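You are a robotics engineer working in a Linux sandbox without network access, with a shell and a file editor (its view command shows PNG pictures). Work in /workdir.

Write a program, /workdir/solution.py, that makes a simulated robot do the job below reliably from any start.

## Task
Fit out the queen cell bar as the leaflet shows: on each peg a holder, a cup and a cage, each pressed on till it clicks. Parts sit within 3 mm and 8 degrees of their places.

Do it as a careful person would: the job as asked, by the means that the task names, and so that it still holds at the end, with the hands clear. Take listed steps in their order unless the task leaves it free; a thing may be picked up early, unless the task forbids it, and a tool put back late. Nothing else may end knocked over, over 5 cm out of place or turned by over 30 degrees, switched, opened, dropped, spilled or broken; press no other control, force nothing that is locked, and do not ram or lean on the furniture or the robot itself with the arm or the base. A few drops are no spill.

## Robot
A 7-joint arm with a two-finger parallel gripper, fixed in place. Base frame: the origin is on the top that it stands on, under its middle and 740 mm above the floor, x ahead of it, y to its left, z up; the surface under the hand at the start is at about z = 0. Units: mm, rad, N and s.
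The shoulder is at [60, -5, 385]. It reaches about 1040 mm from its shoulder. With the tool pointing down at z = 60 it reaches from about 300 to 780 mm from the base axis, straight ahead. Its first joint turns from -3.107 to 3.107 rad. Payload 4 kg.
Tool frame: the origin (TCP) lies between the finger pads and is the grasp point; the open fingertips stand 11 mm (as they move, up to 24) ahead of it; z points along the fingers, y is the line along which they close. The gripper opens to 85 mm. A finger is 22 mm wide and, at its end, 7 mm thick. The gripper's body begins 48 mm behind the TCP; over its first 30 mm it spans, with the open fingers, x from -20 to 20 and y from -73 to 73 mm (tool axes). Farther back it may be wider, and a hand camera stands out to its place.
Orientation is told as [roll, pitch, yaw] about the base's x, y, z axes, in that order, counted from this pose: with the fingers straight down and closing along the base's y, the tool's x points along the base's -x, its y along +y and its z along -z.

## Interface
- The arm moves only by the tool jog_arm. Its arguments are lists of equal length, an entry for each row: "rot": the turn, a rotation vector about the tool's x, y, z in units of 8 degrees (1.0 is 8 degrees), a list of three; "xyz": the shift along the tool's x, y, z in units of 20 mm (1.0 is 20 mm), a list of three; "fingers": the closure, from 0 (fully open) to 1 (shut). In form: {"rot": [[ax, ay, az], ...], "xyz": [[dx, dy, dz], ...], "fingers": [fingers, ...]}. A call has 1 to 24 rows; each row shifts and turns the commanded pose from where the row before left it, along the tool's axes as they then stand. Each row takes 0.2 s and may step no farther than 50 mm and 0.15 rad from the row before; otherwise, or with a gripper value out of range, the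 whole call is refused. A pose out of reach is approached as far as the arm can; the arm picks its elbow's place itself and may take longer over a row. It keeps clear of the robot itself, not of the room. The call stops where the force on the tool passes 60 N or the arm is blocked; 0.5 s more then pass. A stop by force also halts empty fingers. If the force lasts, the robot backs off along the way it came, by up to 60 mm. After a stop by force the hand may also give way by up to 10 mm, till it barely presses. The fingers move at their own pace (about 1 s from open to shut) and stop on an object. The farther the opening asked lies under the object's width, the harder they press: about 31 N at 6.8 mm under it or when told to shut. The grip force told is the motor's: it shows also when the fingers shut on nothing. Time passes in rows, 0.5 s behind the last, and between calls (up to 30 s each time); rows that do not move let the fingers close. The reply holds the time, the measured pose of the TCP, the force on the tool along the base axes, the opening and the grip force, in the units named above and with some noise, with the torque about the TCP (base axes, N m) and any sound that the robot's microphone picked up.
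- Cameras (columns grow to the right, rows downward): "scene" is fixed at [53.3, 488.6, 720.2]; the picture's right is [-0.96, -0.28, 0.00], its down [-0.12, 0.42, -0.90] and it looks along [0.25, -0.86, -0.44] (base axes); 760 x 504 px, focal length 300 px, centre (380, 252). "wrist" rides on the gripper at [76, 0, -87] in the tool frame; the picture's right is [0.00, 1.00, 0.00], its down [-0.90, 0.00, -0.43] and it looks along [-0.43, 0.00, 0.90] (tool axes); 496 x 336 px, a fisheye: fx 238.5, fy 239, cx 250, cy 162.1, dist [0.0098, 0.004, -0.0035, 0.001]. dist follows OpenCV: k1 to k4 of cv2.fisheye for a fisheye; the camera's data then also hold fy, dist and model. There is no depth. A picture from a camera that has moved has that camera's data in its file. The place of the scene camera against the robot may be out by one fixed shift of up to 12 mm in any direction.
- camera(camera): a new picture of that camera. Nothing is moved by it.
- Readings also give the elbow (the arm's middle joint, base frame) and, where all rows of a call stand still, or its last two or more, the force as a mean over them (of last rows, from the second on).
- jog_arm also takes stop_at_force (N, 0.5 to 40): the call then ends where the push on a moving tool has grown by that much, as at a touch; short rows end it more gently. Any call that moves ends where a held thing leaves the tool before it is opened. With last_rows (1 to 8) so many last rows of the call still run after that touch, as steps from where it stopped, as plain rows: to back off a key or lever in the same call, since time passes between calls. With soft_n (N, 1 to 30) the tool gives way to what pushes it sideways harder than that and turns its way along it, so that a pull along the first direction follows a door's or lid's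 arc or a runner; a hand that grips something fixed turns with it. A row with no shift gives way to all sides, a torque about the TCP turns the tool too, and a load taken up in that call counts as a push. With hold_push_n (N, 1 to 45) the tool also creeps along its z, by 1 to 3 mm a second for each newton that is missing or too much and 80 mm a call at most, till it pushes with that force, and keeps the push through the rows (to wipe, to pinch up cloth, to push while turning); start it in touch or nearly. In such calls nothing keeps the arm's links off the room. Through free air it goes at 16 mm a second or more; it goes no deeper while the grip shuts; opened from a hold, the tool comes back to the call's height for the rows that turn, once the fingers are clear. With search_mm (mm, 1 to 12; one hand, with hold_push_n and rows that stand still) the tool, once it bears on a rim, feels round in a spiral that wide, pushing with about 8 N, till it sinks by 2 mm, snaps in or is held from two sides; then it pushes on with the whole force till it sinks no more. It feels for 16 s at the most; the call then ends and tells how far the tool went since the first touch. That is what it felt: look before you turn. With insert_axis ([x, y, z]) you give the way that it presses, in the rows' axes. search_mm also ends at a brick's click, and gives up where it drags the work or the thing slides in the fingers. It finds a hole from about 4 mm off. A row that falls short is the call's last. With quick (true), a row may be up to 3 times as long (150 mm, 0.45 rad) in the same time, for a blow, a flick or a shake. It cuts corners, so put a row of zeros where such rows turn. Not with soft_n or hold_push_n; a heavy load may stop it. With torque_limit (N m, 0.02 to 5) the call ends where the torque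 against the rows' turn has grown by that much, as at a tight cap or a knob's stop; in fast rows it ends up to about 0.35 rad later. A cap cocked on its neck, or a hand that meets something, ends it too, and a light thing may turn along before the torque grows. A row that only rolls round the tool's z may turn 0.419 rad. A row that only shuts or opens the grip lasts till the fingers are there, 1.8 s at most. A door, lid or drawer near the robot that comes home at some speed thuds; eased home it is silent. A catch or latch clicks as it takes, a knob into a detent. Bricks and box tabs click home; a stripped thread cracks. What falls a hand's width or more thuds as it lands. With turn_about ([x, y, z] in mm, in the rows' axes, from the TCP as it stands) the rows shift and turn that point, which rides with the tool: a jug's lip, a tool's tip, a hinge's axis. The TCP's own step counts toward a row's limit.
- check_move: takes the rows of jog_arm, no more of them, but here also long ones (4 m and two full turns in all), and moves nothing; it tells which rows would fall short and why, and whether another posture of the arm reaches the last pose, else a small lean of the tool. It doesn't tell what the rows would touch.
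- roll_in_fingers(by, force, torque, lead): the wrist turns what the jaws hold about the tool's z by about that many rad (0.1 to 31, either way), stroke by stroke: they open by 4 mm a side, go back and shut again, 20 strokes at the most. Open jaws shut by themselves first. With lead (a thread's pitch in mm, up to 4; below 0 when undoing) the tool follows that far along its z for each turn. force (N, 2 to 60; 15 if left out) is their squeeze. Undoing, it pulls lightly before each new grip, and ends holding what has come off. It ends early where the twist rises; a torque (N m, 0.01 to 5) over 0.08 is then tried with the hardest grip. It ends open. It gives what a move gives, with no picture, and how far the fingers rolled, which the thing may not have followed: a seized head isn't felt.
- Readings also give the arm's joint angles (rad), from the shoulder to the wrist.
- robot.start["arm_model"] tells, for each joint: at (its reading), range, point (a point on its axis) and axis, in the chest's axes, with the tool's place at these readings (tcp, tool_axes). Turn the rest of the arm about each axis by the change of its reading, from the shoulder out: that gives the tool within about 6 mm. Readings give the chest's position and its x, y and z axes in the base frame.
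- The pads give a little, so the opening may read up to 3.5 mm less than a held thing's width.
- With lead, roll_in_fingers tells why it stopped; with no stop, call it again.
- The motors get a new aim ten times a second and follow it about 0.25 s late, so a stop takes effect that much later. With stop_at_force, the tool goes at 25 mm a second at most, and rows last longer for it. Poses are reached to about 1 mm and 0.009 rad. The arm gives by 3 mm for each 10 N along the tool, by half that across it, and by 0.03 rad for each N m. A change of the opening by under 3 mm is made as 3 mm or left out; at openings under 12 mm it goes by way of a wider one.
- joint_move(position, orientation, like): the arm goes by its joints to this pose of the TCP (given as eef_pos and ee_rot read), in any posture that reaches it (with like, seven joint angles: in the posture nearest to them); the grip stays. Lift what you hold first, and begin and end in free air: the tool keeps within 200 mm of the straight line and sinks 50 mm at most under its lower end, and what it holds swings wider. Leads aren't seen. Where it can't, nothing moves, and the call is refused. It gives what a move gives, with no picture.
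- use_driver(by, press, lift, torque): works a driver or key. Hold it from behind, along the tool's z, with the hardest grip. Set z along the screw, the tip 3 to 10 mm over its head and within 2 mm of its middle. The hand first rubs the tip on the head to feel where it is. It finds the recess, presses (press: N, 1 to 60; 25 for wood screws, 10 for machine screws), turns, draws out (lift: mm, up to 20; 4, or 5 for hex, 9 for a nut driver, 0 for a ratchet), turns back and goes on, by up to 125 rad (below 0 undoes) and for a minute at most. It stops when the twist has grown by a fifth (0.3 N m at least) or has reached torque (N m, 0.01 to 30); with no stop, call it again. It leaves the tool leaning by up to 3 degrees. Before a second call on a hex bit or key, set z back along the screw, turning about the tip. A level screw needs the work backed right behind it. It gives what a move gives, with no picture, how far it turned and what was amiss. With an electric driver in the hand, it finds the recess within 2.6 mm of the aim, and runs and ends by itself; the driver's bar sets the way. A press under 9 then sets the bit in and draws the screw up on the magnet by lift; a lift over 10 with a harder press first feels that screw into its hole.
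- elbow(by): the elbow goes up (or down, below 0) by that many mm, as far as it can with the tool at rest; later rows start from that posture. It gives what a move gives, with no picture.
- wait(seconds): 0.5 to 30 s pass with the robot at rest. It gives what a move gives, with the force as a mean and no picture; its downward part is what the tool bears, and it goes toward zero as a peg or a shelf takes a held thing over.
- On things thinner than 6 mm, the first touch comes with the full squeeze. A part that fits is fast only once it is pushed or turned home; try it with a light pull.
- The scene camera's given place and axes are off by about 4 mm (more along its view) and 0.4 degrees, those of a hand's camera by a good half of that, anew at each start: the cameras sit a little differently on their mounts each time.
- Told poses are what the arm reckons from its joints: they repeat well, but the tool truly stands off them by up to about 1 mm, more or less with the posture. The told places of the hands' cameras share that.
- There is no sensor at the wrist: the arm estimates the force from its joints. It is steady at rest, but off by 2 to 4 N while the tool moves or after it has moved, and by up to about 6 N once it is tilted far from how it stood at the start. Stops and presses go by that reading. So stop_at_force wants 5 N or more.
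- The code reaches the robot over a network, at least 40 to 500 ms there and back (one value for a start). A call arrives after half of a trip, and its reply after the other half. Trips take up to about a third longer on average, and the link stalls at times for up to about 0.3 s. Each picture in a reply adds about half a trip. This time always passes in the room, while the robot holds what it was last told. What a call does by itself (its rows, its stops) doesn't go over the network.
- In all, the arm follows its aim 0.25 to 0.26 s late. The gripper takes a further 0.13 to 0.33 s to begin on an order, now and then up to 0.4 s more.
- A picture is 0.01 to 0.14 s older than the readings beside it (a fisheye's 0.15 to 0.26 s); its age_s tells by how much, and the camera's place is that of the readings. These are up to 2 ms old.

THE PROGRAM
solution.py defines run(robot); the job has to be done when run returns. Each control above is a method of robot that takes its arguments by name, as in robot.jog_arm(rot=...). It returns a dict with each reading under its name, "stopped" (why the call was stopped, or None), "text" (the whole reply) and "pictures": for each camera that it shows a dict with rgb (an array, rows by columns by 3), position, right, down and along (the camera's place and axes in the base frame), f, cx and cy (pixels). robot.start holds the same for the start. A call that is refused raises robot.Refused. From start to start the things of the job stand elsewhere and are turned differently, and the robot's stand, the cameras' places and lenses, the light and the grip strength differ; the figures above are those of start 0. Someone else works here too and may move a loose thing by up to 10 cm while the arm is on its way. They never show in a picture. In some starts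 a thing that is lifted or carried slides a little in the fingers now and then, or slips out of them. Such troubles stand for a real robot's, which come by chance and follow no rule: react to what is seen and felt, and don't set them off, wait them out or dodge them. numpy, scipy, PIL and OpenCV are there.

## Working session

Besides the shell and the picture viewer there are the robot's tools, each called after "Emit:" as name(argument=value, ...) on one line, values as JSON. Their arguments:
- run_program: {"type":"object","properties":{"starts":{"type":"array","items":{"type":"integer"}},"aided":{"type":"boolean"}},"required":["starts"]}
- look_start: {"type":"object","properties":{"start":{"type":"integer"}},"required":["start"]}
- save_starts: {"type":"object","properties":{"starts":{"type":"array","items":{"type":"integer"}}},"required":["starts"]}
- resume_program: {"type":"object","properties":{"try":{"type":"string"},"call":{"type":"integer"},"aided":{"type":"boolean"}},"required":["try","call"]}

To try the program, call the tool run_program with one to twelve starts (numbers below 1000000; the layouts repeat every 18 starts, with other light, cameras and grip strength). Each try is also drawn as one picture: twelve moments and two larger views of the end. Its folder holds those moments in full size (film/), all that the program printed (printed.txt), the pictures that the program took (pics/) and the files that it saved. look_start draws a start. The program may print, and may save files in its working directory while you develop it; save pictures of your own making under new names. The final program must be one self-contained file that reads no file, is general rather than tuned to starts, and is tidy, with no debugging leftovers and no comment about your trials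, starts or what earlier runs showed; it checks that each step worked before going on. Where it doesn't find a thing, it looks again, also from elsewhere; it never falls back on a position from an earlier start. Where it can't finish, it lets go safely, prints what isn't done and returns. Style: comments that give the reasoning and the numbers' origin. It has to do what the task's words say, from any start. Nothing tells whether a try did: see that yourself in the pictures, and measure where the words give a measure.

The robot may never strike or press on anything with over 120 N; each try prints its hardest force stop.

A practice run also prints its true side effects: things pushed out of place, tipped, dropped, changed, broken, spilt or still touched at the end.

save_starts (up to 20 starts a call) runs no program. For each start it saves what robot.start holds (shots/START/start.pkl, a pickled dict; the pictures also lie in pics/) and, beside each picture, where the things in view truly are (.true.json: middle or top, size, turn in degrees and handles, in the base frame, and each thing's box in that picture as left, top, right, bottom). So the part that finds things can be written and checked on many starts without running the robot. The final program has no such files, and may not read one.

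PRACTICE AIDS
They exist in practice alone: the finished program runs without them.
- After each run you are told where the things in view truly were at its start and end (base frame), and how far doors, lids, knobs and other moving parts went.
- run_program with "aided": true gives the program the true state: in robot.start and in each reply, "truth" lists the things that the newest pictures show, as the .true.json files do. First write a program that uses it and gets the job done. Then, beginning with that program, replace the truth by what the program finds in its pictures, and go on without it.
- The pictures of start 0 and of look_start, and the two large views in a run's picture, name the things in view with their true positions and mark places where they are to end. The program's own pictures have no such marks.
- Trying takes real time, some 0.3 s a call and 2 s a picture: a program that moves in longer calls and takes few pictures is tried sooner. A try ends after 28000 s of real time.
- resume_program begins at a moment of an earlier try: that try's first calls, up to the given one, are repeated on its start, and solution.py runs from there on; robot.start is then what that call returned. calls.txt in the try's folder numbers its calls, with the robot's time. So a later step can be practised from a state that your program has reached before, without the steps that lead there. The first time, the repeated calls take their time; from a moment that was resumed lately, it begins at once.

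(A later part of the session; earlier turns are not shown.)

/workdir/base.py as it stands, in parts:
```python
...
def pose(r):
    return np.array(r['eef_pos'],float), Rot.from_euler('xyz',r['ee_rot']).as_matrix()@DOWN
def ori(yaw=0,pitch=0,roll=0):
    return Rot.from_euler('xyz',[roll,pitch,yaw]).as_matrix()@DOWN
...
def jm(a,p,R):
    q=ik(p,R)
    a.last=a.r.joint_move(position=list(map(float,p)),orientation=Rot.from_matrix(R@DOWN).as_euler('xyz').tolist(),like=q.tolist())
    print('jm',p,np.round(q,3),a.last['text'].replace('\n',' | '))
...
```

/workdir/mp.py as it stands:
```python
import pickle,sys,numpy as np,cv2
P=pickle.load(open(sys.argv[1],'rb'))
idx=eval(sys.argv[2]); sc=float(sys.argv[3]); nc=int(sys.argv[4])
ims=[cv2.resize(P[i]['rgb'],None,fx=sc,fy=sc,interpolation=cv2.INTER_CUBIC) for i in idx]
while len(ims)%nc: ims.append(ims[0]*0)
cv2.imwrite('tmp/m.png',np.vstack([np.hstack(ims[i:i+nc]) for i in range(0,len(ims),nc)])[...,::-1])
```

```bash
cd /workdir; sed -n '3,$p' runs/004_start0/printed.txt | sed -e 's/| chest.*//; s/| joints allow[^|]*//; s/| elbow[^|]*//; s/| torque[^|]*//; s/ stopped=None//; s/opening=85.. finger_force=0..//' | grep -v '^pic' | head -n -3 | awk '/^grip/{gsub(/eef_pos.*opening/,"opening"); gsub(/joint angles.*/,"")} /^go/{gsub(/joint angles[^|]*/,"")} {print}' | cut -c1-260
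```

```text
jm [480, 60, 300] [ 0.142  0.383  0.     1.743 -0.     1.016 -0.142] time: 9.1 | eef_pos: [480.0, 60.1, 299.5] | ee_rot: [0.0, -0.004, -3.14] | wrist_force: [0.5, -1.8, 1.2] | opening: 85.3 | finger_force: 0.0 | joint angles: [0.117, 0.386, -0.028, 1.74, 0.012
   cam array([555.5,  60.1, 386.1]) [-4.332e-01 -2.000e-04 -9.014e-01] [ 2.1e-03 -1.0e+00 -8.0e-04]
time=10.3 eef_pos=[480.2, 60.0, 299.6] ee_rot=[0.0, -0.004, -3.142] wrist_force=[0.6, -1.8, 1.2] 
time=11.4 eef_pos=[480.2, 60.0, 299.6] ee_rot=[0.0, -0.004, -3.142] wrist_force=[0.5, -1.9, 1.2] 
time=12.6 eef_pos=[480.2, 60.0, 299.6] ee_rot=[0.0, -0.004, -3.142] wrist_force=[0.6, -1.8, 1.3] 
   cam array([555.5,  60. , 386.3]) [-4.329e-01  2.000e-04 -9.014e-01] [ 0.0015 -1.     -0.001 ]
zero time=13.5 eef_pos=[480.2, 60.0, 299.6] ee_rot=[0.0, -0.004, -3.142] wrist_force=[0.6, -1.9, 1.2] 
zero time=14.3 eef_pos=[480.2, 60.0, 299.6] ee_rot=[0.0, -0.004, -3.142] wrist_force=[0.6, -1.8, 1.3] 
zero time=15.2 eef_pos=[480.2, 60.0, 299.6] ee_rot=[0.0, -0.004, -3.142] wrist_force=[0.6, -1.9, 1.2] 
zero time=16.0 eef_pos=[480.2, 60.0, 299.6] ee_rot=[0.0, -0.004, -3.142] wrist_force=[0.6, -1.9, 1.3] 
   cam array([555.5,  60. , 386.3]) [-4.328e-01  1.000e-04 -9.014e-01] [ 1.6e-03 -1.0e+00 -9.0e-04]
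y 0.2 time=16.9 eef_pos=[480.2, 60.0, 299.6] ee_rot=[0.0, -0.004, -3.142] wrist_force=[0.5, -1.9, 1.2] 
y 0.2 time=17.7 eef_pos=[480.2, 60.0, 299.6] ee_rot=[0.0, -0.004, -3.142] wrist_force=[0.6, -1.8, 1.3] 
y 0.2 time=18.6 eef_pos=[480.2, 60.0, 299.6] ee_rot=[0.0, -0.004, -3.142] wrist_force=[0.7, -1.9, 1.3] 
y 0.2 time=19.4 eef_pos=[480.4, 58.8, 299.7] ee_rot=[0.0, -0.004, -3.142] wrist_force=[0.1, -1.6, 1.3] 
y 0.2 time=20.2 eef_pos=[480.4, 59.0, 299.6] ee_rot=[0.0, -0.004, -3.142] wrist_force=[0.1, -1.7, 1.5] 
y -0.2 time=21.1 eef_pos=[480.4, 59.0, 299.7] ee_rot=[0.0, -0.004, -3.142] wrist_force=[0.1, -1.6, 1.4] 
y -0.2 time=21.9 eef_pos=[480.4, 59.0, 299.7] ee_rot=[0.0, -0.004, -3.142] wrist_force=[0.0, -1.6, 1.4] 
y -0.2 time=22.7 eef_pos=[480.0, 59.7, 299.7] ee_rot=[0.0, -0.004, -3.142] wrist_force=[0.1, -1.3, 0.6] 
y -0.2 time=23.5 eef_pos=[480.1, 59.6, 299.8] ee_rot=[0.0, -0.004, -3.142] wrist_force=[0.1, -1.4, 0.7] 
y -0.2 time=24.4 eef_pos=[480.1, 59.6, 299.7] ee_rot=[0.0, -0.004, -3.142] wrist_force=[0.1, -1.5, 0.6] 
y 1 time=25.2 eef_pos=[480.5, 58.7, 299.5] ee_rot=[0.0, -0.004, -3.142] wrist_force=[0.4, -1.9, 0.9] 
y 1 time=26.0 eef_pos=[479.5, 57.4, 299.4] ee_rot=[0.0, -0.004, -3.142] wrist_force=[1.1, -0.5, 1.4] 
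y 1 time=26.9 eef_pos=[479.9, 56.6, 299.7] ee_rot=[0.0, -0.004, -3.142] wrist_force=[1.9, -0.5, 0.9] 
y -1 time=27.7 eef_pos=[479.8, 57.6, 299.6] ee_rot=[0.0, -0.004, -3.142] wrist_force=[1.5, -1.6, 0.7] 
y -1 time=28.5 eef_pos=[479.9, 59.1, 299.7] ee_rot=[0.0, -0.004, -3.142] wrist_force=[0.9, -0.6, 1.0] 
y -1 time=29.3 eef_pos=[479.7, 60.1, 299.8] ee_rot=[0.0, -0.004, -3.142] wrist_force=[1.0, -1.9, 0.4] 
y 10 time=30.1 eef_pos=[480.1, 50.4, 299.6] ee_rot=[0.0, -0.004, -3.142] wrist_force=[0.6, -0.8, 0.4] 
y -10 time=30.9 eef_pos=[479.7, 59.5, 299.7] ee_rot=[0.002, -0.004, -3.142] wrist_force=[0.6, -1.4, -0.1] 
x 0.2 time=31.7 eef_pos=[480.7, 59.9, 299.7] ee_rot=[0.0, -0.004, -3.142] wrist_force=[0.6, -1.9, 0.4] 
x 0.2 time=32.6 eef_pos=[480.6, 59.9, 299.5] ee_rot=[0.0, -0.004, -3.142] wrist_force=[0.5, -1.9, 0.4] 
x 0.2 time=33.4 eef_pos=[480.6, 59.9, 299.6] ee_rot=[0.0, -0.004, -3.142] wrist_force=[0.6, -2.0, 0.4] 
x 0.2 time=34.2 eef_pos=[480.6, 59.9, 299.6] ee_rot=[0.0, -0.004, -3.142] wrist_force=[0.7, -1.9, 0.4] 
x 0.2 time=35.0 eef_pos=[480.6, 59.9, 299.6] ee_rot=[0.0, -0.004, -3.142] wrist_force=[0.6, -1.8, 0.5] 
x -0.2 time=35.8 eef_pos=[480.6, 59.9, 299.6] ee_rot=[0.0, -0.004, -3.142] wrist_force=[0.6, -2.0, 0.5] 
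x -0.2 time=36.6 eef_pos=[480.6, 59.9, 299.6] ee_rot=[0.0, -0.004, -3.142] wrist_force=[0.6, -1.9, 0.4] 
x -0.2 time=37.5 eef_pos=[480.6, 59.9, 299.6] ee_rot=[0.0, -0.004, -3.142] wrist_force=[0.6, -1.9, 0.4] 
x -0.2 time=38.4 eef_pos=[480.6, 59.9, 299.6] ee_rot=[0.0, -0.004, -3.142] wrist_force=[0.5, -1.9, 0.4] 
x -0.2 time=39.2 eef_pos=[480.6, 59.8, 299.6] ee_rot=[0.0, -0.004, -3.142] wrist_force=[0.7, -2.0, 0.4] 
x 1 time=40.0 eef_pos=[480.6, 59.9, 299.6] ee_rot=[0.0, -0.004, -3.142] wrist_force=[0.6, -2.0, 0.5] 
x 1 time=40.8 eef_pos=[482.3, 60.2, 300.0] ee_rot=[0.0, -0.004, -3.142] wrist_force=[-0.3, -1.6, 0.1] 
x 1 time=41.6 eef_pos=[483.3, 59.9, 299.7] ee_rot=[0.0, -0.003, 3.142] wrist_force=[-0.2, -0.5, 0.3] 
x -1 time=42.4 eef_pos=[481.9, 60.1, 299.9] ee_rot=[0.0, -0.003, -3.141] wrist_force=[0.1, -1.3, -0.2] 
x -1 time=43.2 eef_pos=[480.8, 59.7, 299.6] ee_rot=[0.0, -0.003, -3.141] wrist_force=[0.4, -0.7, 0.6] 
x -1 time=44.0 eef_pos=[479.4, 60.5, 300.0] ee_rot=[0.0, -0.003, -3.141] wrist_force=[1.0, -1.3, 0.6] 
x 10 time=44.9 eef_pos=[490.6, 59.8, 300.3] ee_rot=[0.0, -0.003, 3.141] wrist_force=[-1.5, -1.4, 1.0] 
x -10 time=45.6 eef_pos=[480.1, 60.2, 300.2] ee_rot=[0.0, -0.002, -3.141] wrist_force=[1.4, -1.3, 0.3] 
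x 120 time=46.9 eef_pos=[600.2, 60.3, 300.1] ee_rot=[0.0, -0.007, -3.142] wrist_force=[-0.8, -1.0, -0.3] 
time=48.0 eef_pos=[600.3, 59.7, 300.1] ee_rot=[0.0, -0.003, -3.142] wrist_force=[-0.8, -0.8, 0.1] 
time=49.1 eef_pos=[600.3, 59.7, 300.0] ee_rot=[0.0, -0.003, -3.142] wrist_force=[-0.8, -0.9, 0.2] 
time=50.2 eef_pos=[600.3, 59.7, 300.0] ee_rot=[0.0, -0.003, -3.142] wrist_force=[-0.8, -0.8, 0.1] 
x -120 time=51.4 eef_pos=[479.2, 60.0, 299.8] ee_rot=[0.0, 0.002, -3.14] wrist_force=[0.7, -0.8, 0.8] 
time=52.5 eef_pos=[480.1, 60.0, 299.7] ee_rot=[0.0, -0.004, -3.142] wrist_force=[1.0, -0.9, 1.0] 
time=53.6 eef_pos=[480.1, 59.9, 299.8] ee_rot=[0.0, -0.004, -3.142] wrist_force=[0.9, -0.8, 1.0] 
time=54.8 eef_pos=[480.1, 59.9, 299.8] ee_rot=[0.0, -0.004, -3.142] wrist_force=[0.8, -0.8, 1.0] 
grip 0.1 -> time: 55.8 | opening: 77.2 | finger_force: 0.0 | 
grip 0.2 -> time: 57.1 | opening: 68.3 | finger_force: 0.0 | 
grip 0.3 -> time: 58.7 | opening: 59.2 | finger_force: 0.0 | 
grip 0.4 -> time: 59.9 | opening: 51.3 | finger_force: 0.2 | 
grip 0.5 -> time: 61.1 | opening: 42.5 | finger_force: 0.1 | 
grip 0.6 -> time: 62.8 | opening: 34.3 | finger_force: 0.0 | 
grip 0.7 -> time: 64.4 | opening: 25.2 | finger_force: 0.1 | 
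grip 0.75 -> time: 65.6 | opening: 21.1 | finger_force: 0.1 | 
grip 0.8 -> time: 66.8 | opening: 17.3 | finger_force: 0.1 | 
grip 0.85 -> time: 68.0 | opening: 12.2 | finger_force: 0.0 | 
grip 0.9 -> time: 69.5 | opening: 8.8 | finger_force: 0.1 | 
grip 0.95 -> time: 70.9 | opening: 4.4 | finger_force: 0.0 | 
grip 1 -> time: 72.1 | opening: 0.0 | finger_force: 24.8 | 
grip 1 -> time: 73.1 | opening: 0.0 | finger_force: 24.9 | 
go [680 170  35] -> time: 75.9 | eef_pos: [681.0, 169.7, 35.6] | ee_rot: [0.0, 0.0, 3.142] | wrist_force: [0.3, -1.0, 0.8] | opening: 0.0 | finger_force: 24.9 | 
go [680 170  10] -> time: 79.3 | eef_pos: [680.9, 169.6, 23.8] | ee_rot: [0.0, 0.0, 3.142] | wrist_force: [1.0, -1.4, 1.7] | opening: 0.0 | finger_force: 24.7 | 
go [680 170  40] -> time: 80.2 | eef_pos: [680.0, 170.4, 39.9] | ee_rot: [0.0, 0.0, 3.142] | wrist_force: [0.6, -1.7, 0.1] | opening: 0.0 | finger_force: 24.9 | 
grip 0.85 -> time: 81.4 | opening: 12.9 | finger_force: 0.0 | 
go [680 170  35] -> time: 83.2 | eef_pos: [680.5, 170.3, 36.7] | ee_rot: [-0.002, 0.002, 3.142] | wrist_force: [0.0, -1.3, 1.2] | opening: 12.9 | finger_force: 0.1 | 
go [680 170  10] -> time: 86.5 | eef_pos: [679.9, 170.3, 24.3] | ee_rot: [0.0, 0.0, 3.142] | wrist_force: [-0.4, -1.8, 0.6] | opening: 12.9 | finger_force: 0.0 | 
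go [680 170  40] -> time: 87.4 | eef_pos: [680.1, 169.1, 40.0] | ee_rot: [0.0, 0.0, 3.142] | wrist_force: [0.5, -2.3, 0.5] | opening: 12.9 | finger_force: 0.0 | 
grip 0.7 -> time: 88.8 | opening: 25.8 | finger_force: 0.1 | 
go [680 170  35] -> time: 90.8 | eef_pos: [679.8, 170.4, 34.7] | ee_rot: [0.0, 0.0, 3.142] | wrist_force: [0.9, -0.9, 0.7] | opening: 25.8 | finger_force: 0.1 | 
go [680 170  10] -> time: 94.1 | eef_pos: [680.2, 170.6, 23.8] | ee_rot: [0.0, 0.0, 3.142] | wrist_force: [-0.3, -2.2, 1.7] | opening: 25.8 | finger_force: 0.0 | 
go [680 170  40] -> time: 94.8 | eef_pos: [679.1, 170.2, 39.3] | ee_rot: [0.0, 0.0, 3.142] | wrist_force: [2.2, -1.8, 0.9] | opening: 25.8 | finger_force: 0.0 | 
grip 0.5 -> time: 96.3 | opening: 42.8 | finger_force: 0.0 | 
go [680 170  35] -> time: 98.2 | eef_pos: [679.6, 169.4, 36.0] | ee_rot: [0.0, -0.002, 3.142] | wrist_force: [-0.1, -1.5, 0.1] | opening: 42.8 | finger_force: 0.1 | 
go [680 170  10] -> time: 102.0 | eef_pos: [680.7, 169.7, 22.3] | ee_rot: [0.0, 0.0, 3.142] | wrist_force: [0.9, -0.2, 2.0] | opening: 42.8 | finger_force: 0.6 | 
go [680 170  40] -> time: 103.0 | eef_pos: [678.6, 170.2, 39.2] | ee_rot: [-0.003, 0.009, 3.141] | wrist_force: [2.2, -2.6, 1.2] | opening: 42.8 | finger_force: 0.1 | 
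grip 0 -> time: 104.6 | opening: 84.7 | finger_force: 0.1 | 
go [680 170 150] -> time: 105.8 | eef_pos: [679.6, 169.3, 149.6] | ee_rot: [0.0, -0.003, 3.14] | wrist_force: [1.4, -0.8, 0.8] | opening: 84.7 | finger_force: 0.2 | 
go [450  60 120] -> time: 108.0 | eef_pos: [450.9, 60.1, 121.4] | ee_rot: [0.0, -0.001, 3.14] | wrist_force: [1.1, -0.7, 0.2] | opening: 84.7 | finger_force: 0.1 | 
go [570  60 110] -> time: 110.4 | eef_pos: [569.8, 59.8, 109.0] | ee_rot: [0.0, -0.009, 3.14] | wrist_force: [0.3, -1.8, 1.0] | opening: 84.7 | finger_force: 0.0 | 
go [450  60 120] -> time: 114.7 | eef_pos: [450.2, 59.7, 119.6] | ee_rot: [-0.011, 0.002, 1.569] | wrist_force: [1.4, -0.7, 1.0] | opening: 84.7 | finger_force: 0.1 | 
go [570  60 110] -> time: 117.4 | eef_pos: [569.8, 60.8, 108.8] | ee_rot: [0.003, 0.007, 1.574] | wrist_force: [0.1, -0.8, 0.1] | opening: 84.7 | finger_force: 0.1 | 
go [450  60 120] -> time: 121.8 | eef_pos: [450.1, 59.9, 120.6] | ee_rot: [-0.003, 0.004, -3.138] | wrist_force: [0.4, -0.9, 0.6] | opening: 84.7 | finger_force: 0.1 | 
go [570  60 110] -> time: 124.5 | eef_pos: [570.4, 59.2, 108.9] | ee_rot: [-0.003, -0.005, 3.142] | wrist_force: [-0.2, -0.7, 0.9] | opening: 84.7 | finger_force: 0.1 | 
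go [450  60 120] -> time: 128.8 | eef_pos: [449.7, 61.1, 120.6] | ee_rot: [0.007, 0.0, -1.567] | wrist_force: [0.5, -0.7, -0.3] | opening: 84.7 | finger_force: 0.1 | 
go [570  60 110] -> time: 131.6 | eef_pos: [569.4, 59.5, 107.6] | ee_rot: [-0.01, 0.0, -1.58] | wrist_force: [-0.1, -1.2, 2.1] | opening: 84.7 | finger_force: 0.0 | 
```

```bash
cd /workdir; python mp.py runs/004_start0/pics.pkl '[3,4,5,7,8,9,10,13,14]' 1.2 3
```

```text
(no output)
```

View /workdir/tmp/m.png

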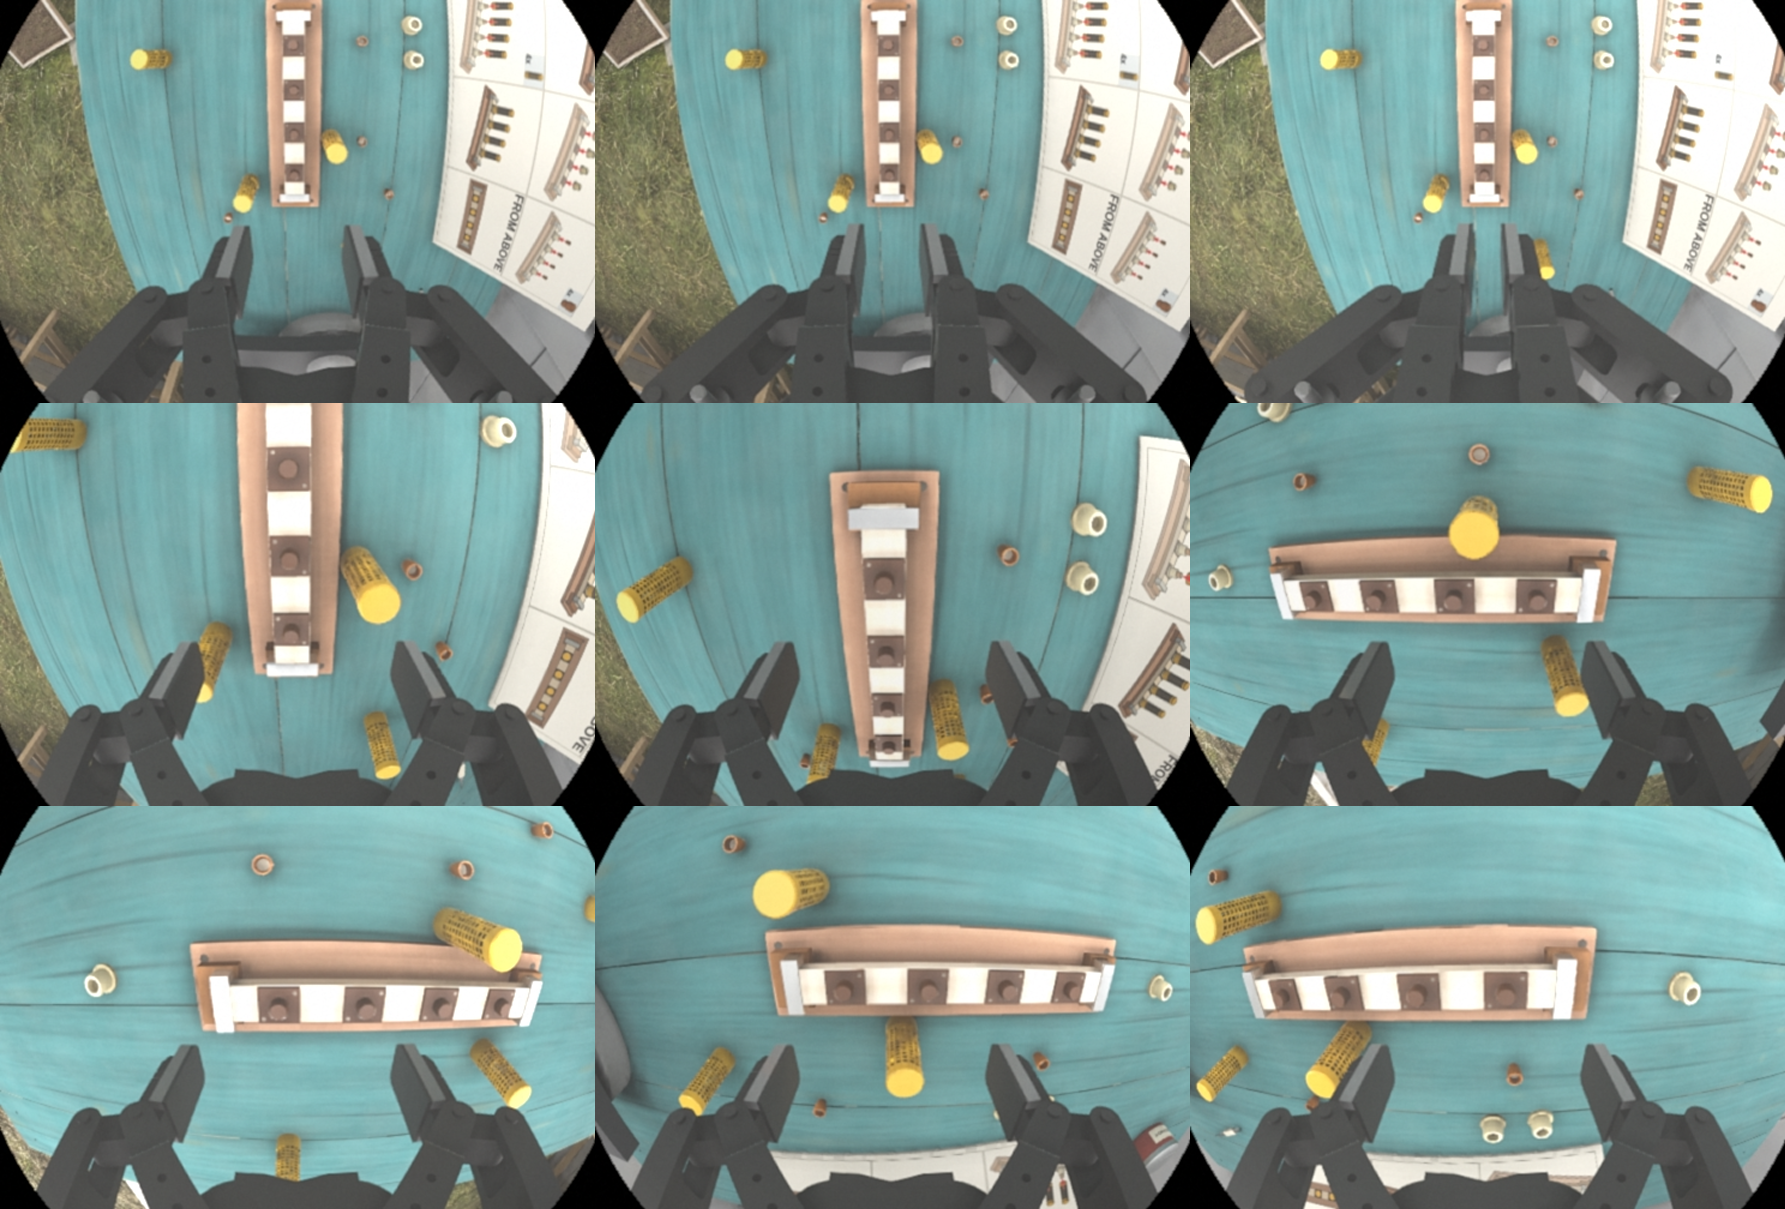

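```bash
cd /workdir; cat > cam.py <<'E'
import numpy as np,cv2,pickle
class Cam:
    def __init__(s,p):
        s.p=np.array(p['position'],float); s.R=np.array([p['right'],p['down'],p['along']],float).T
        u,_,v=np.linalg.svd(s.R); s.R=u@v
        s.f=np.array([p['f'],p.get('fy',p['f'])]); s.c=np.array([p['cx'],p['cy']]); s.k=p.get('dist'); s.rgb=p['rgb']
    def proj(s,X):
        v=(np.asarray(X,float)-s.p)@s.R
        if s.k is None: return v[...,:2]/v[...,2:]*s.f+s.c
        r=np.hypot(v[...,0],v[...,1])+1e-12; t=np.arctan2(r,v[...,2]); t2=t*t; k=s.k
        d=t*(1+t2*(k[0]+t2*(k[1]+t2*(k[2]+t2*k[3]))))
        return v[...,:2]*(d/r)[...,None]*s.f+s.c
    def rect(s,x0,x1,y0,y1,z,res,img=None):
        X,Y=np.meshgrid(np.arange(x0,x1,res),np.arange(y1,y0,-res))
        uv=s.proj(np.stack([X,Y,X*0+z],-1)).astype(np.float32)
        return cv2.remap(s.rgb if img is None else img,uv[...,0],uv[...,1],cv2.INTER_CUBIC)
E
python - <<'E'
from cam import *
P=pickle.load(open('/workdir/runs/004_start0/pics.pkl','rb'))
C=[Cam(P[i]) for i in (7,8,9,10,13,14)]
for z in range(30,50):
    ims=np.array([c.rect(440,600,52,72,z,.5).astype(float).mean(-1) for c in C])
    ims=(ims-ims.mean((1,2),keepdims=True))/ims.std((1,2),keepdims=True)
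    print(z,ims.var(0).mean().round(3),end='; ')
ims=[c.rect(360,680,20,105,39,.25) for c in (C[1],C[3],C[4])]
cv2.imwrite('/workdir/tmp/m.png',np.vstack(ims)[...,::-1])
E
```

```text
30 0.222; 31 0.204; 32 0.188; 33 0.175; 34 0.168; 35 0.169; 36 0.177; 37 0.191; 38 0.212; 39 0.238; 40 0.268; 41 0.303; 42 0.345; 43 0.389; 44 0.434; 45 0.481; 46 0.529; 47 0.577; 48 0.623; 49 0.667; 
```

View /workdir/tmp/m.png

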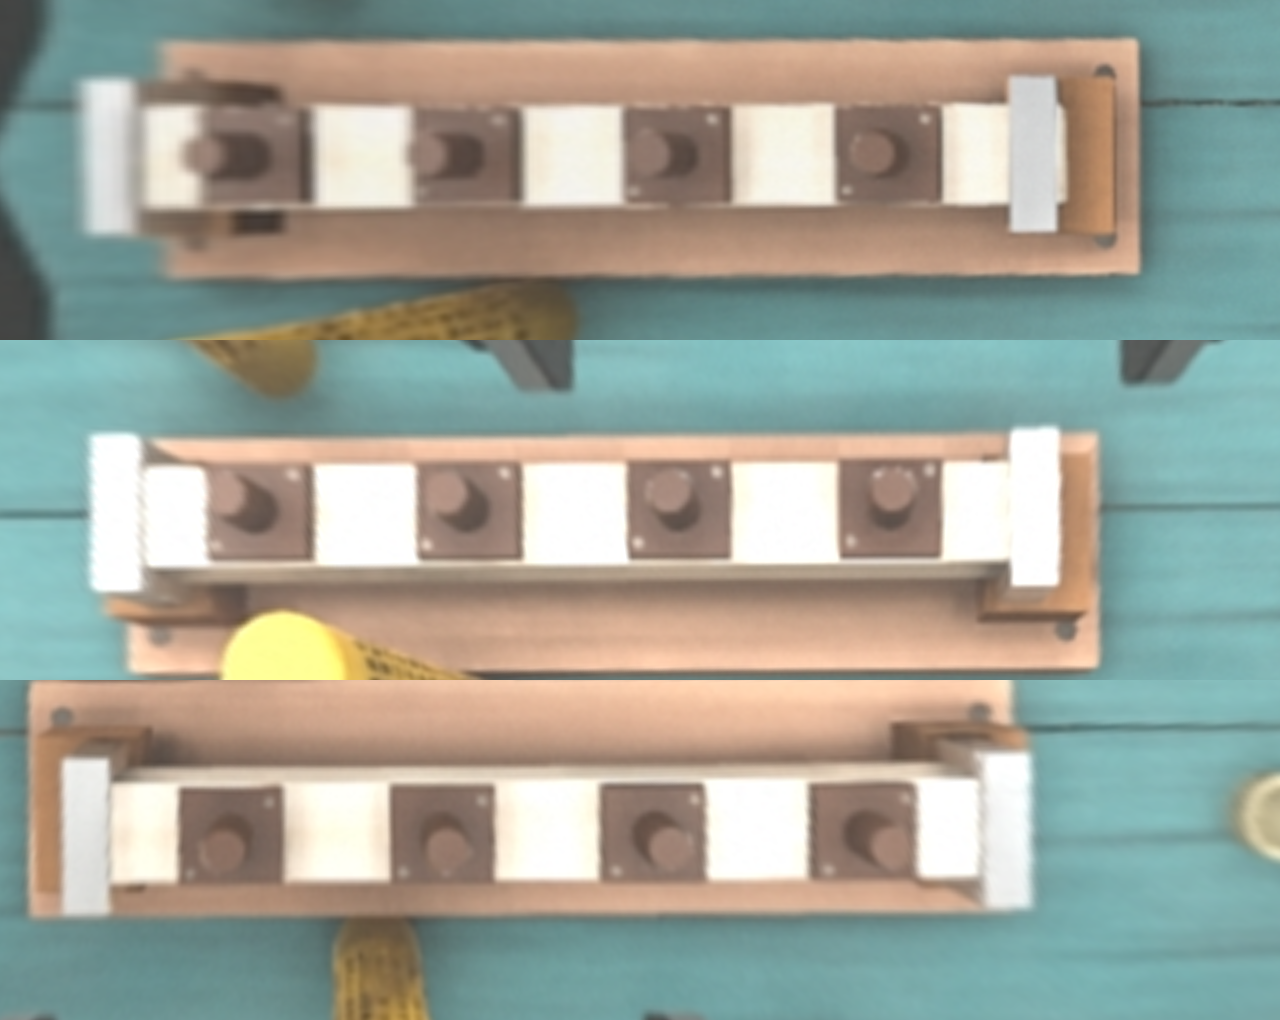

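```bash
cd /workdir; cat > ba0.py <<'E'
from cam import *
from scipy.optimize import least_squares
from scipy.spatial.transform import Rotation as Rot
import copy
np.set_printoptions(precision=2,suppress=True,linewidth=200)
P=pickle.load(open('/workdir/runs/004_start0/pics.pkl','rb'))
P2=pickle.load(open('/workdir/runs/003_start0/pics.pkl','rb'))
C=[Cam(P[i]) for i in (7,8,9,10,11,12,13,14)]+[Cam(P2[i]) for i in (9,10)]
obs=[]
res=.25
for ci,c in enumerate(C):
    g=c.rect(380,630,35,95,35,res).astype(np.float32).mean(-1)
    d=cv2.GaussianBlur(g,(0,0),3)-cv2.GaussianBlur(g,(0,0),6)
    s=cv2.GaussianBlur(g,(0,0),2)
    ring=np.zeros((21,21),np.uint8);cv2.circle(ring,(10,10),9,1,1)
    t=s-cv2.dilate(s,ring)
    pk=(s==cv2.dilate(s,np.ones((9,9))))&(t>4)
    for v,u in zip(*np.nonzero(pk)):
        du=(s[v,u-1]-s[v,u+1])/(2*(s[v,u-1]+s[v,u+1]-2*s[v,u])) if 0<u<999 else 0
        dv=(s[v-1,u]-s[v+1,u])/(2*(s[v-1,u]+s[v+1,u]-2*s[v,u])) if 0<v<239 else 0
        X=np.array([380+(u+du)*res,95-(v+dv)*res,35])
        N=np.array([[501+54*(i-1.5)+10*k,65+9*k] for i in range(4) for k in (-1,1)])
        j=np.argmin(np.linalg.norm(N-X[:2],axis=1))
        if np.linalg.norm(N[j]-X[:2])<5.5: obs.append((ci,j,c.proj(X)))
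print(len(obs))
def corr(c,x):
    d=copy.copy(c); d.p=c.p+c.R@x[:3]; d.R=c.R@Rot.from_rotvec(x[3:6]/1000).as_matrix(); return d
def f(x):
    D=[corr(c,x) for c in C]; N=np.c_[x[7:].reshape(8,2),np.full(8,x[6])]
    return np.r_[np.concatenate([D[ci].proj(N[j])-uv for ci,j,uv in obs])/.3,x[:3]/2.5,x[3:6]/4]
r=least_squares(f,np.r_[np.zeros(6),35,N.ravel()],loss='soft_l1')
x=r.x
if __name__=='__main__':
    print(x[:7]);N=x[7:].reshape(4,2,2);print(N.mean(1),N[:,1]-N[:,0],np.diff(N.mean(1),axis=0))
    e=r.fun[:-6].reshape(-1,2)*.3
    for ci in range(len(C)):
        m=np.array([o[0]==ci for o in obs]);print(ci,m.sum(),np.median(e[m],0),e[m].std(0))
E
python ba0.py
```

```text
57
[ 1.82  0.27 -0.21  0.73  0.42  6.27 36.9 ]
[[418.77  64.93]
 [472.64  64.79]
 [526.76  64.68]
 [580.78  64.6 ]] [[19.97 17.98]
 [20.12 17.97]
 [20.07 18.04]
 [19.98 17.93]] [[53.87 -0.13]
 [54.12 -0.11]
 [54.01 -0.08]]
0 5 [-0.03 -0.21] [0.05 0.09]
1 5 [ 0.07 -0.42] [0.1  0.06]
2 8 [ 0.02 -0.14] [1.49 1.08]
3 8 [0.02 0.03] [2.32 0.47]
4 4 [-0.22  0.03] [0.02 0.13]
5 6 [0.15 0.05] [0.13 0.14]
6 6 [-0.2   0.06] [0.07 0.1 ]
7 5 [-0.2   0.24] [0.1  0.06]
8 6 [0.11 0.54] [0.1  0.13]
9 4 [ 0.39 -0.39] [0.16 0.17]
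```

```bash
cd /workdir; cat >> base.py <<'E'
def brief(r):
    skip=('joint angles','elbow','joints allow','chest','time','ee_rot')
    return ' | '.join(l for l in r['text'].split('\n') if not l.startswith(skip))
class Arm2(Arm):
    cmd=None
    def go(s,*wps,step=40,tail=0,quiet=False,**kw):
        p,R=s.cmd or pose(s.last); X=[];A=[]
        for q,Q in wps:
            q=np.array(q,float)
            rv=Rot.from_matrix(R.T@Q).as_rotvec()
            n=max(1,int(np.ceil(max(np.linalg.norm(q-p)/step,np.linalg.norm(rv)/.14))))
            d=(q-p)/n
            for i in range(n):
                X.append((R.T@d/20).tolist()); A.append((np.degrees(rv/n)/8).tolist())
                R=R@Rot.from_rotvec(rv/n).as_matrix()
            p=q
        X+=[[0,0,0]]*tail;A+=[[0,0,0]]*tail
        s.cmd=(p,R)
        for i in range(0,len(X),24):
            s.last=s.r.jog_arm(xyz=X[i:i+24],rot=A[i:i+24],fingers=[s.g]*len(X[i:i+24]),**kw)
            if s.last['stopped']: s.cmd=None; break
        if not quiet or s.last['stopped']: print('go',np.round(p,1),brief(s.last))
        return s.last
    def width(s,w,n=1):
        s.g=1-w/85
        s.last=s.r.jog_arm(xyz=[[0,0,0]]*n,rot=[[0,0,0]]*n,fingers=[s.g]*n)
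        print('width',w,brief(s.last))
    def pic(s,c='wrist'):
        r=s.r.camera(camera=c); p=r['pictures'][c]; p['tcp']=pose(s.last); p['opening']=s.last['opening']; p['truth']=r.get('truth'); s.pics.append(p); 
        pickle.dump(s.pics,open('pics.pkl','wb'))
        print('pic',len(s.pics)-1,[(t['name'],t['centre'],t['tilt'],t['foot_top_z']) for t in r.get('truth',[]) if t['foot_top_z'][0]>1 or t['tilt']])
        return p
E
cat base.py > solution.py; cat >> solution.py <<'E'
def run(robot):
    a=Arm2(robot)
    a.go(([507,-150,380],ori()))
    R=ori(np.pi)
    jm(a,[480,60,300],R); a.cmd=None
    peg=np.array([526.8,64.7])
    def at(xy,z): return (np.r_[xy,z],R)
    for name,xy,zt,wo,wc,z0,z1 in (('holder',(573,-95),5,40,12,80,60),('cup',(591,-21),10,30,7,100,78),('cage',(580,245),50,45,19,150,112)):
        print(name)
        a.g=1-wo/85
        a.go(at(a.last['eef_pos'][:2],200),at(xy,200),at(xy,zt+24+40),tail=2); a.pic()
        a.go(at(xy,zt+24),step=10,tail=2); a.pic()
        a.width(wc,3); a.pic()
        a.go(at(xy,200),tail=2); a.pic()
        a.go(at(peg,200),at(peg,z0),tail=2); a.pic()
        for off in ((5,0),(3,0),(2,0),(-2,0),(1,0),(-1,0),(0,1),(0,-1),(0,0)):
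            print('off',off)
            a.go(at(peg+off,z0),tail=2,quiet=True)
            r=a.go(at(peg+off,z1),step=(z0-z1)/24+.001,stop_at_force=5)
            if 'click' in r['text']: break
            if off!=(0,0): a.go(at(peg+off,z0),quiet=True)
        a.pic()
        z=a.last['eef_pos'][2]
        for dz in range(1,12):
            r=a.go(at(peg+off,z-dz),tail=2)
            if r['wrist_force'][2]>25 or 'click' in r['text']: break
        print(r.keys())
        a.pic()
        a.cmd=None
        a.width(wo)
        a.go(at(peg,z0+20),tail=2); a.pic()
    a.go(at(peg,220),tail=2); a.pic()
E
```

```text
(no output)
```

Emit:
run_program(starts=[0], aided=true)

```text
start 0: the program ran to its end; ended at 272 s after 160 calls; force stops 0; side effects: none; picture: runs/005_start0/film.png
truly, at the start (base frame, mm): cup holder middle [733.0, 55.0, 10.0], turned 11.0 degrees; cell cup middle [457.0, -27.0, 9.0], turned -177.0 degrees; roller cage middle [580.0, 245.0, 36.0], turned -145.0 degrees; cup holder middle [573.0, -95.0, 10.0], turned 79.0 degrees; cell cup middle [337.0, 168.0, 9.0], turned -147.0 degrees; roller cage middle [277.0, -24.0, 36.0], turned -58.0 degrees; cup holder middle [753.0, -161.0, 10.0], turned 99.0 degrees; cell cup middle [591.0, -21.0, 9.0], turned 2.0 degrees; roller cage middle [393.0, 130.0, 36.0], turned -149.0 degrees; cup holder middle [620.0, -90.0, 10.0], turned 119.0 degrees; cell cup middle [377.0, -75.0, 9.0], turned 54.0 degrees; roller cage middle [457.0, 15.0, 36.0], turned -81.0 degrees; cell bar leaflet middle [497.0, -254.0, 133.0], turned -176.0 degrees
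truly, at the end (base frame, mm): cup holder middle [733.0, 55.0, 10.0], turned 11.0 degrees; cell cup middle [457.0, -27.0, 9.0], turned -177.0 degrees; roller cage middle [527.0, 65.0, 76.0], turned -147.0 degrees; cell cup middle [337.0, 168.0, 9.0], turned -147.0 degrees; roller cage middle [277.0, -24.0, 36.0], turned -58.0 degrees; cup holder middle [753.0, -161.0, 10.0], turned 99.0 degrees; roller cage middle [393.0, 130.0, 36.0], turned -149.0 degrees; cup holder middle [620.0, -90.0, 10.0], turned 119.0 degrees; cell cup middle [377.0, -75.0, 9.0], turned 54.0 degrees; roller cage middle [457.0, 15.0, 36.0], turned -81.0 degrees; cell bar leaflet middle [497.0, -254.0, 133.0], turned -176.0 degrees
ger_force: 17.5
go [526.8  64.7 104.6] eef_pos: [527.3, 64.7, 105.8] | wrist_force: [-0.3, -0.9, 8.6] | mean force: [-0.27, -0.89, 8.64] | torque: [-0.1, 0.11, 0.17] | opening: 24.1 | finger_force: 17.2
go [526.8  64.7 103.6] eef_pos: [527.6, 64.8, 105.8] | wrist_force: [-0.5, -1.0, 10.4] | mean force: [-0.6, -1.0, 10.43] | torque: [-0.09, 0.15, 0.17] | opening: 24.1 | finger_force: 17.7
go [526.8  64.7 102.6] eef_pos: [528.1, 64.7, 105.7] | wrist_force: [-1.1, -1.8, 12.4] | mean force: [-1.09, -1.75, 12.44] | torque: [-0.15, 0.13, 0.17] | opening: 24.1 | finger_force: 17.7
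go [526.8  64.7 101.6] eef_pos: [528.2, 64.6, 105.6] | wrist_force: [-0.9, -0.9, 14.8] | mean force: [-0.87, -0.91, 14.97] | torque: [-0.22, 0.11, 0.15] | opening: 24.1 | finger_force: 18.0
go [526.8  64.7 100.6] eef_pos: [528.6, 64.9, 105.4] | wrist_force: [-1.0, -2.1, 16.3] | mean force: [-1.12, -2.17, 16.3] | torque: [-0.22, 0.12, 0.14] | opening: 24.1 | finger_force: 18.0
go [526.8  64.7  99.6] eef_pos: [528.9, 64.7, 104.3] | wrist_force: [-2.7, -2.1, 17.0] | mean force: [-2.56, -2.22, 16.98] | torque: [-0.17, 0.0, 0.17] | opening: 24.1 | finger_force: 17.3 | heard: snap
go [526.8  64.7  98.6] eef_pos: [528.8, 64.7, 104.2] | wrist_force: [-1.9, -2.7, 18.5] | mean force: [-1.89, -2.71, 18.47] | torque: [-0.19, -0.01, 0.18] | opening: 24.1 | finger_force: 17.9
dict_keys(['stopped', 'text', 'time', 'eef_pos', 'ee_rot', 'wrist_force', 'mean force', 'torque', 'opening', 'finger_force', 'joint angles', 'elbow', "joints allow a turn about the tool's z of", 'chest position', 'chest axes', 'truth', 'pictures'])
pic 22 [('roller cage', [528.0, 65.0, 76.0], 2, [39.0, 113.0]), ('cup holder', [527.0, 65.0, 46.0], 1, [36.0, 56.0])]
width 45 eef_pos: [528.4, 64.8, 104.2] | wrist_force: [-0.1, -1.8, 2.4] | mean force: [-0.34, -1.81, 2.79] | torque: [-0.05, -0.15, 0.06] | opening: 45.2 | finger_force: 0.0
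go [526.8  64.7 170. ] eef_pos: [526.2, 65.2, 162.1] | wrist_force: [0.9, -0.8, 1.1] | mean force: [0.69, -0.78, 1.61] | torque: [-0.19, 0.04, -0.29] | opening: 45.2 | finger_force: 0.0
pic 23 [('roller cage', [527.0, 65.0, 76.0], 1, [40.0, 112.0]), ('cup holder', [527.0, 65.0, 46.0], 1, [36.0, 56.0])]
go [526.8  64.7 220. ] eef_pos: [526.8, 64.4, 212.0] | wrist_force: [0.1, -1.4, 0.1] | mean force: [0.25, -1.5, 0.49] | torque: [-0.12, 0.0, 0.05] | opening: 45.2 | finger_force: 0.0
pic 24 [('roller cage', [527.0, 65.0, 76.0], 1, [40.0, 112.0]), ('cup holder', [527.0, 65.0, 46.0], 1, [36.0, 56.0])]
```

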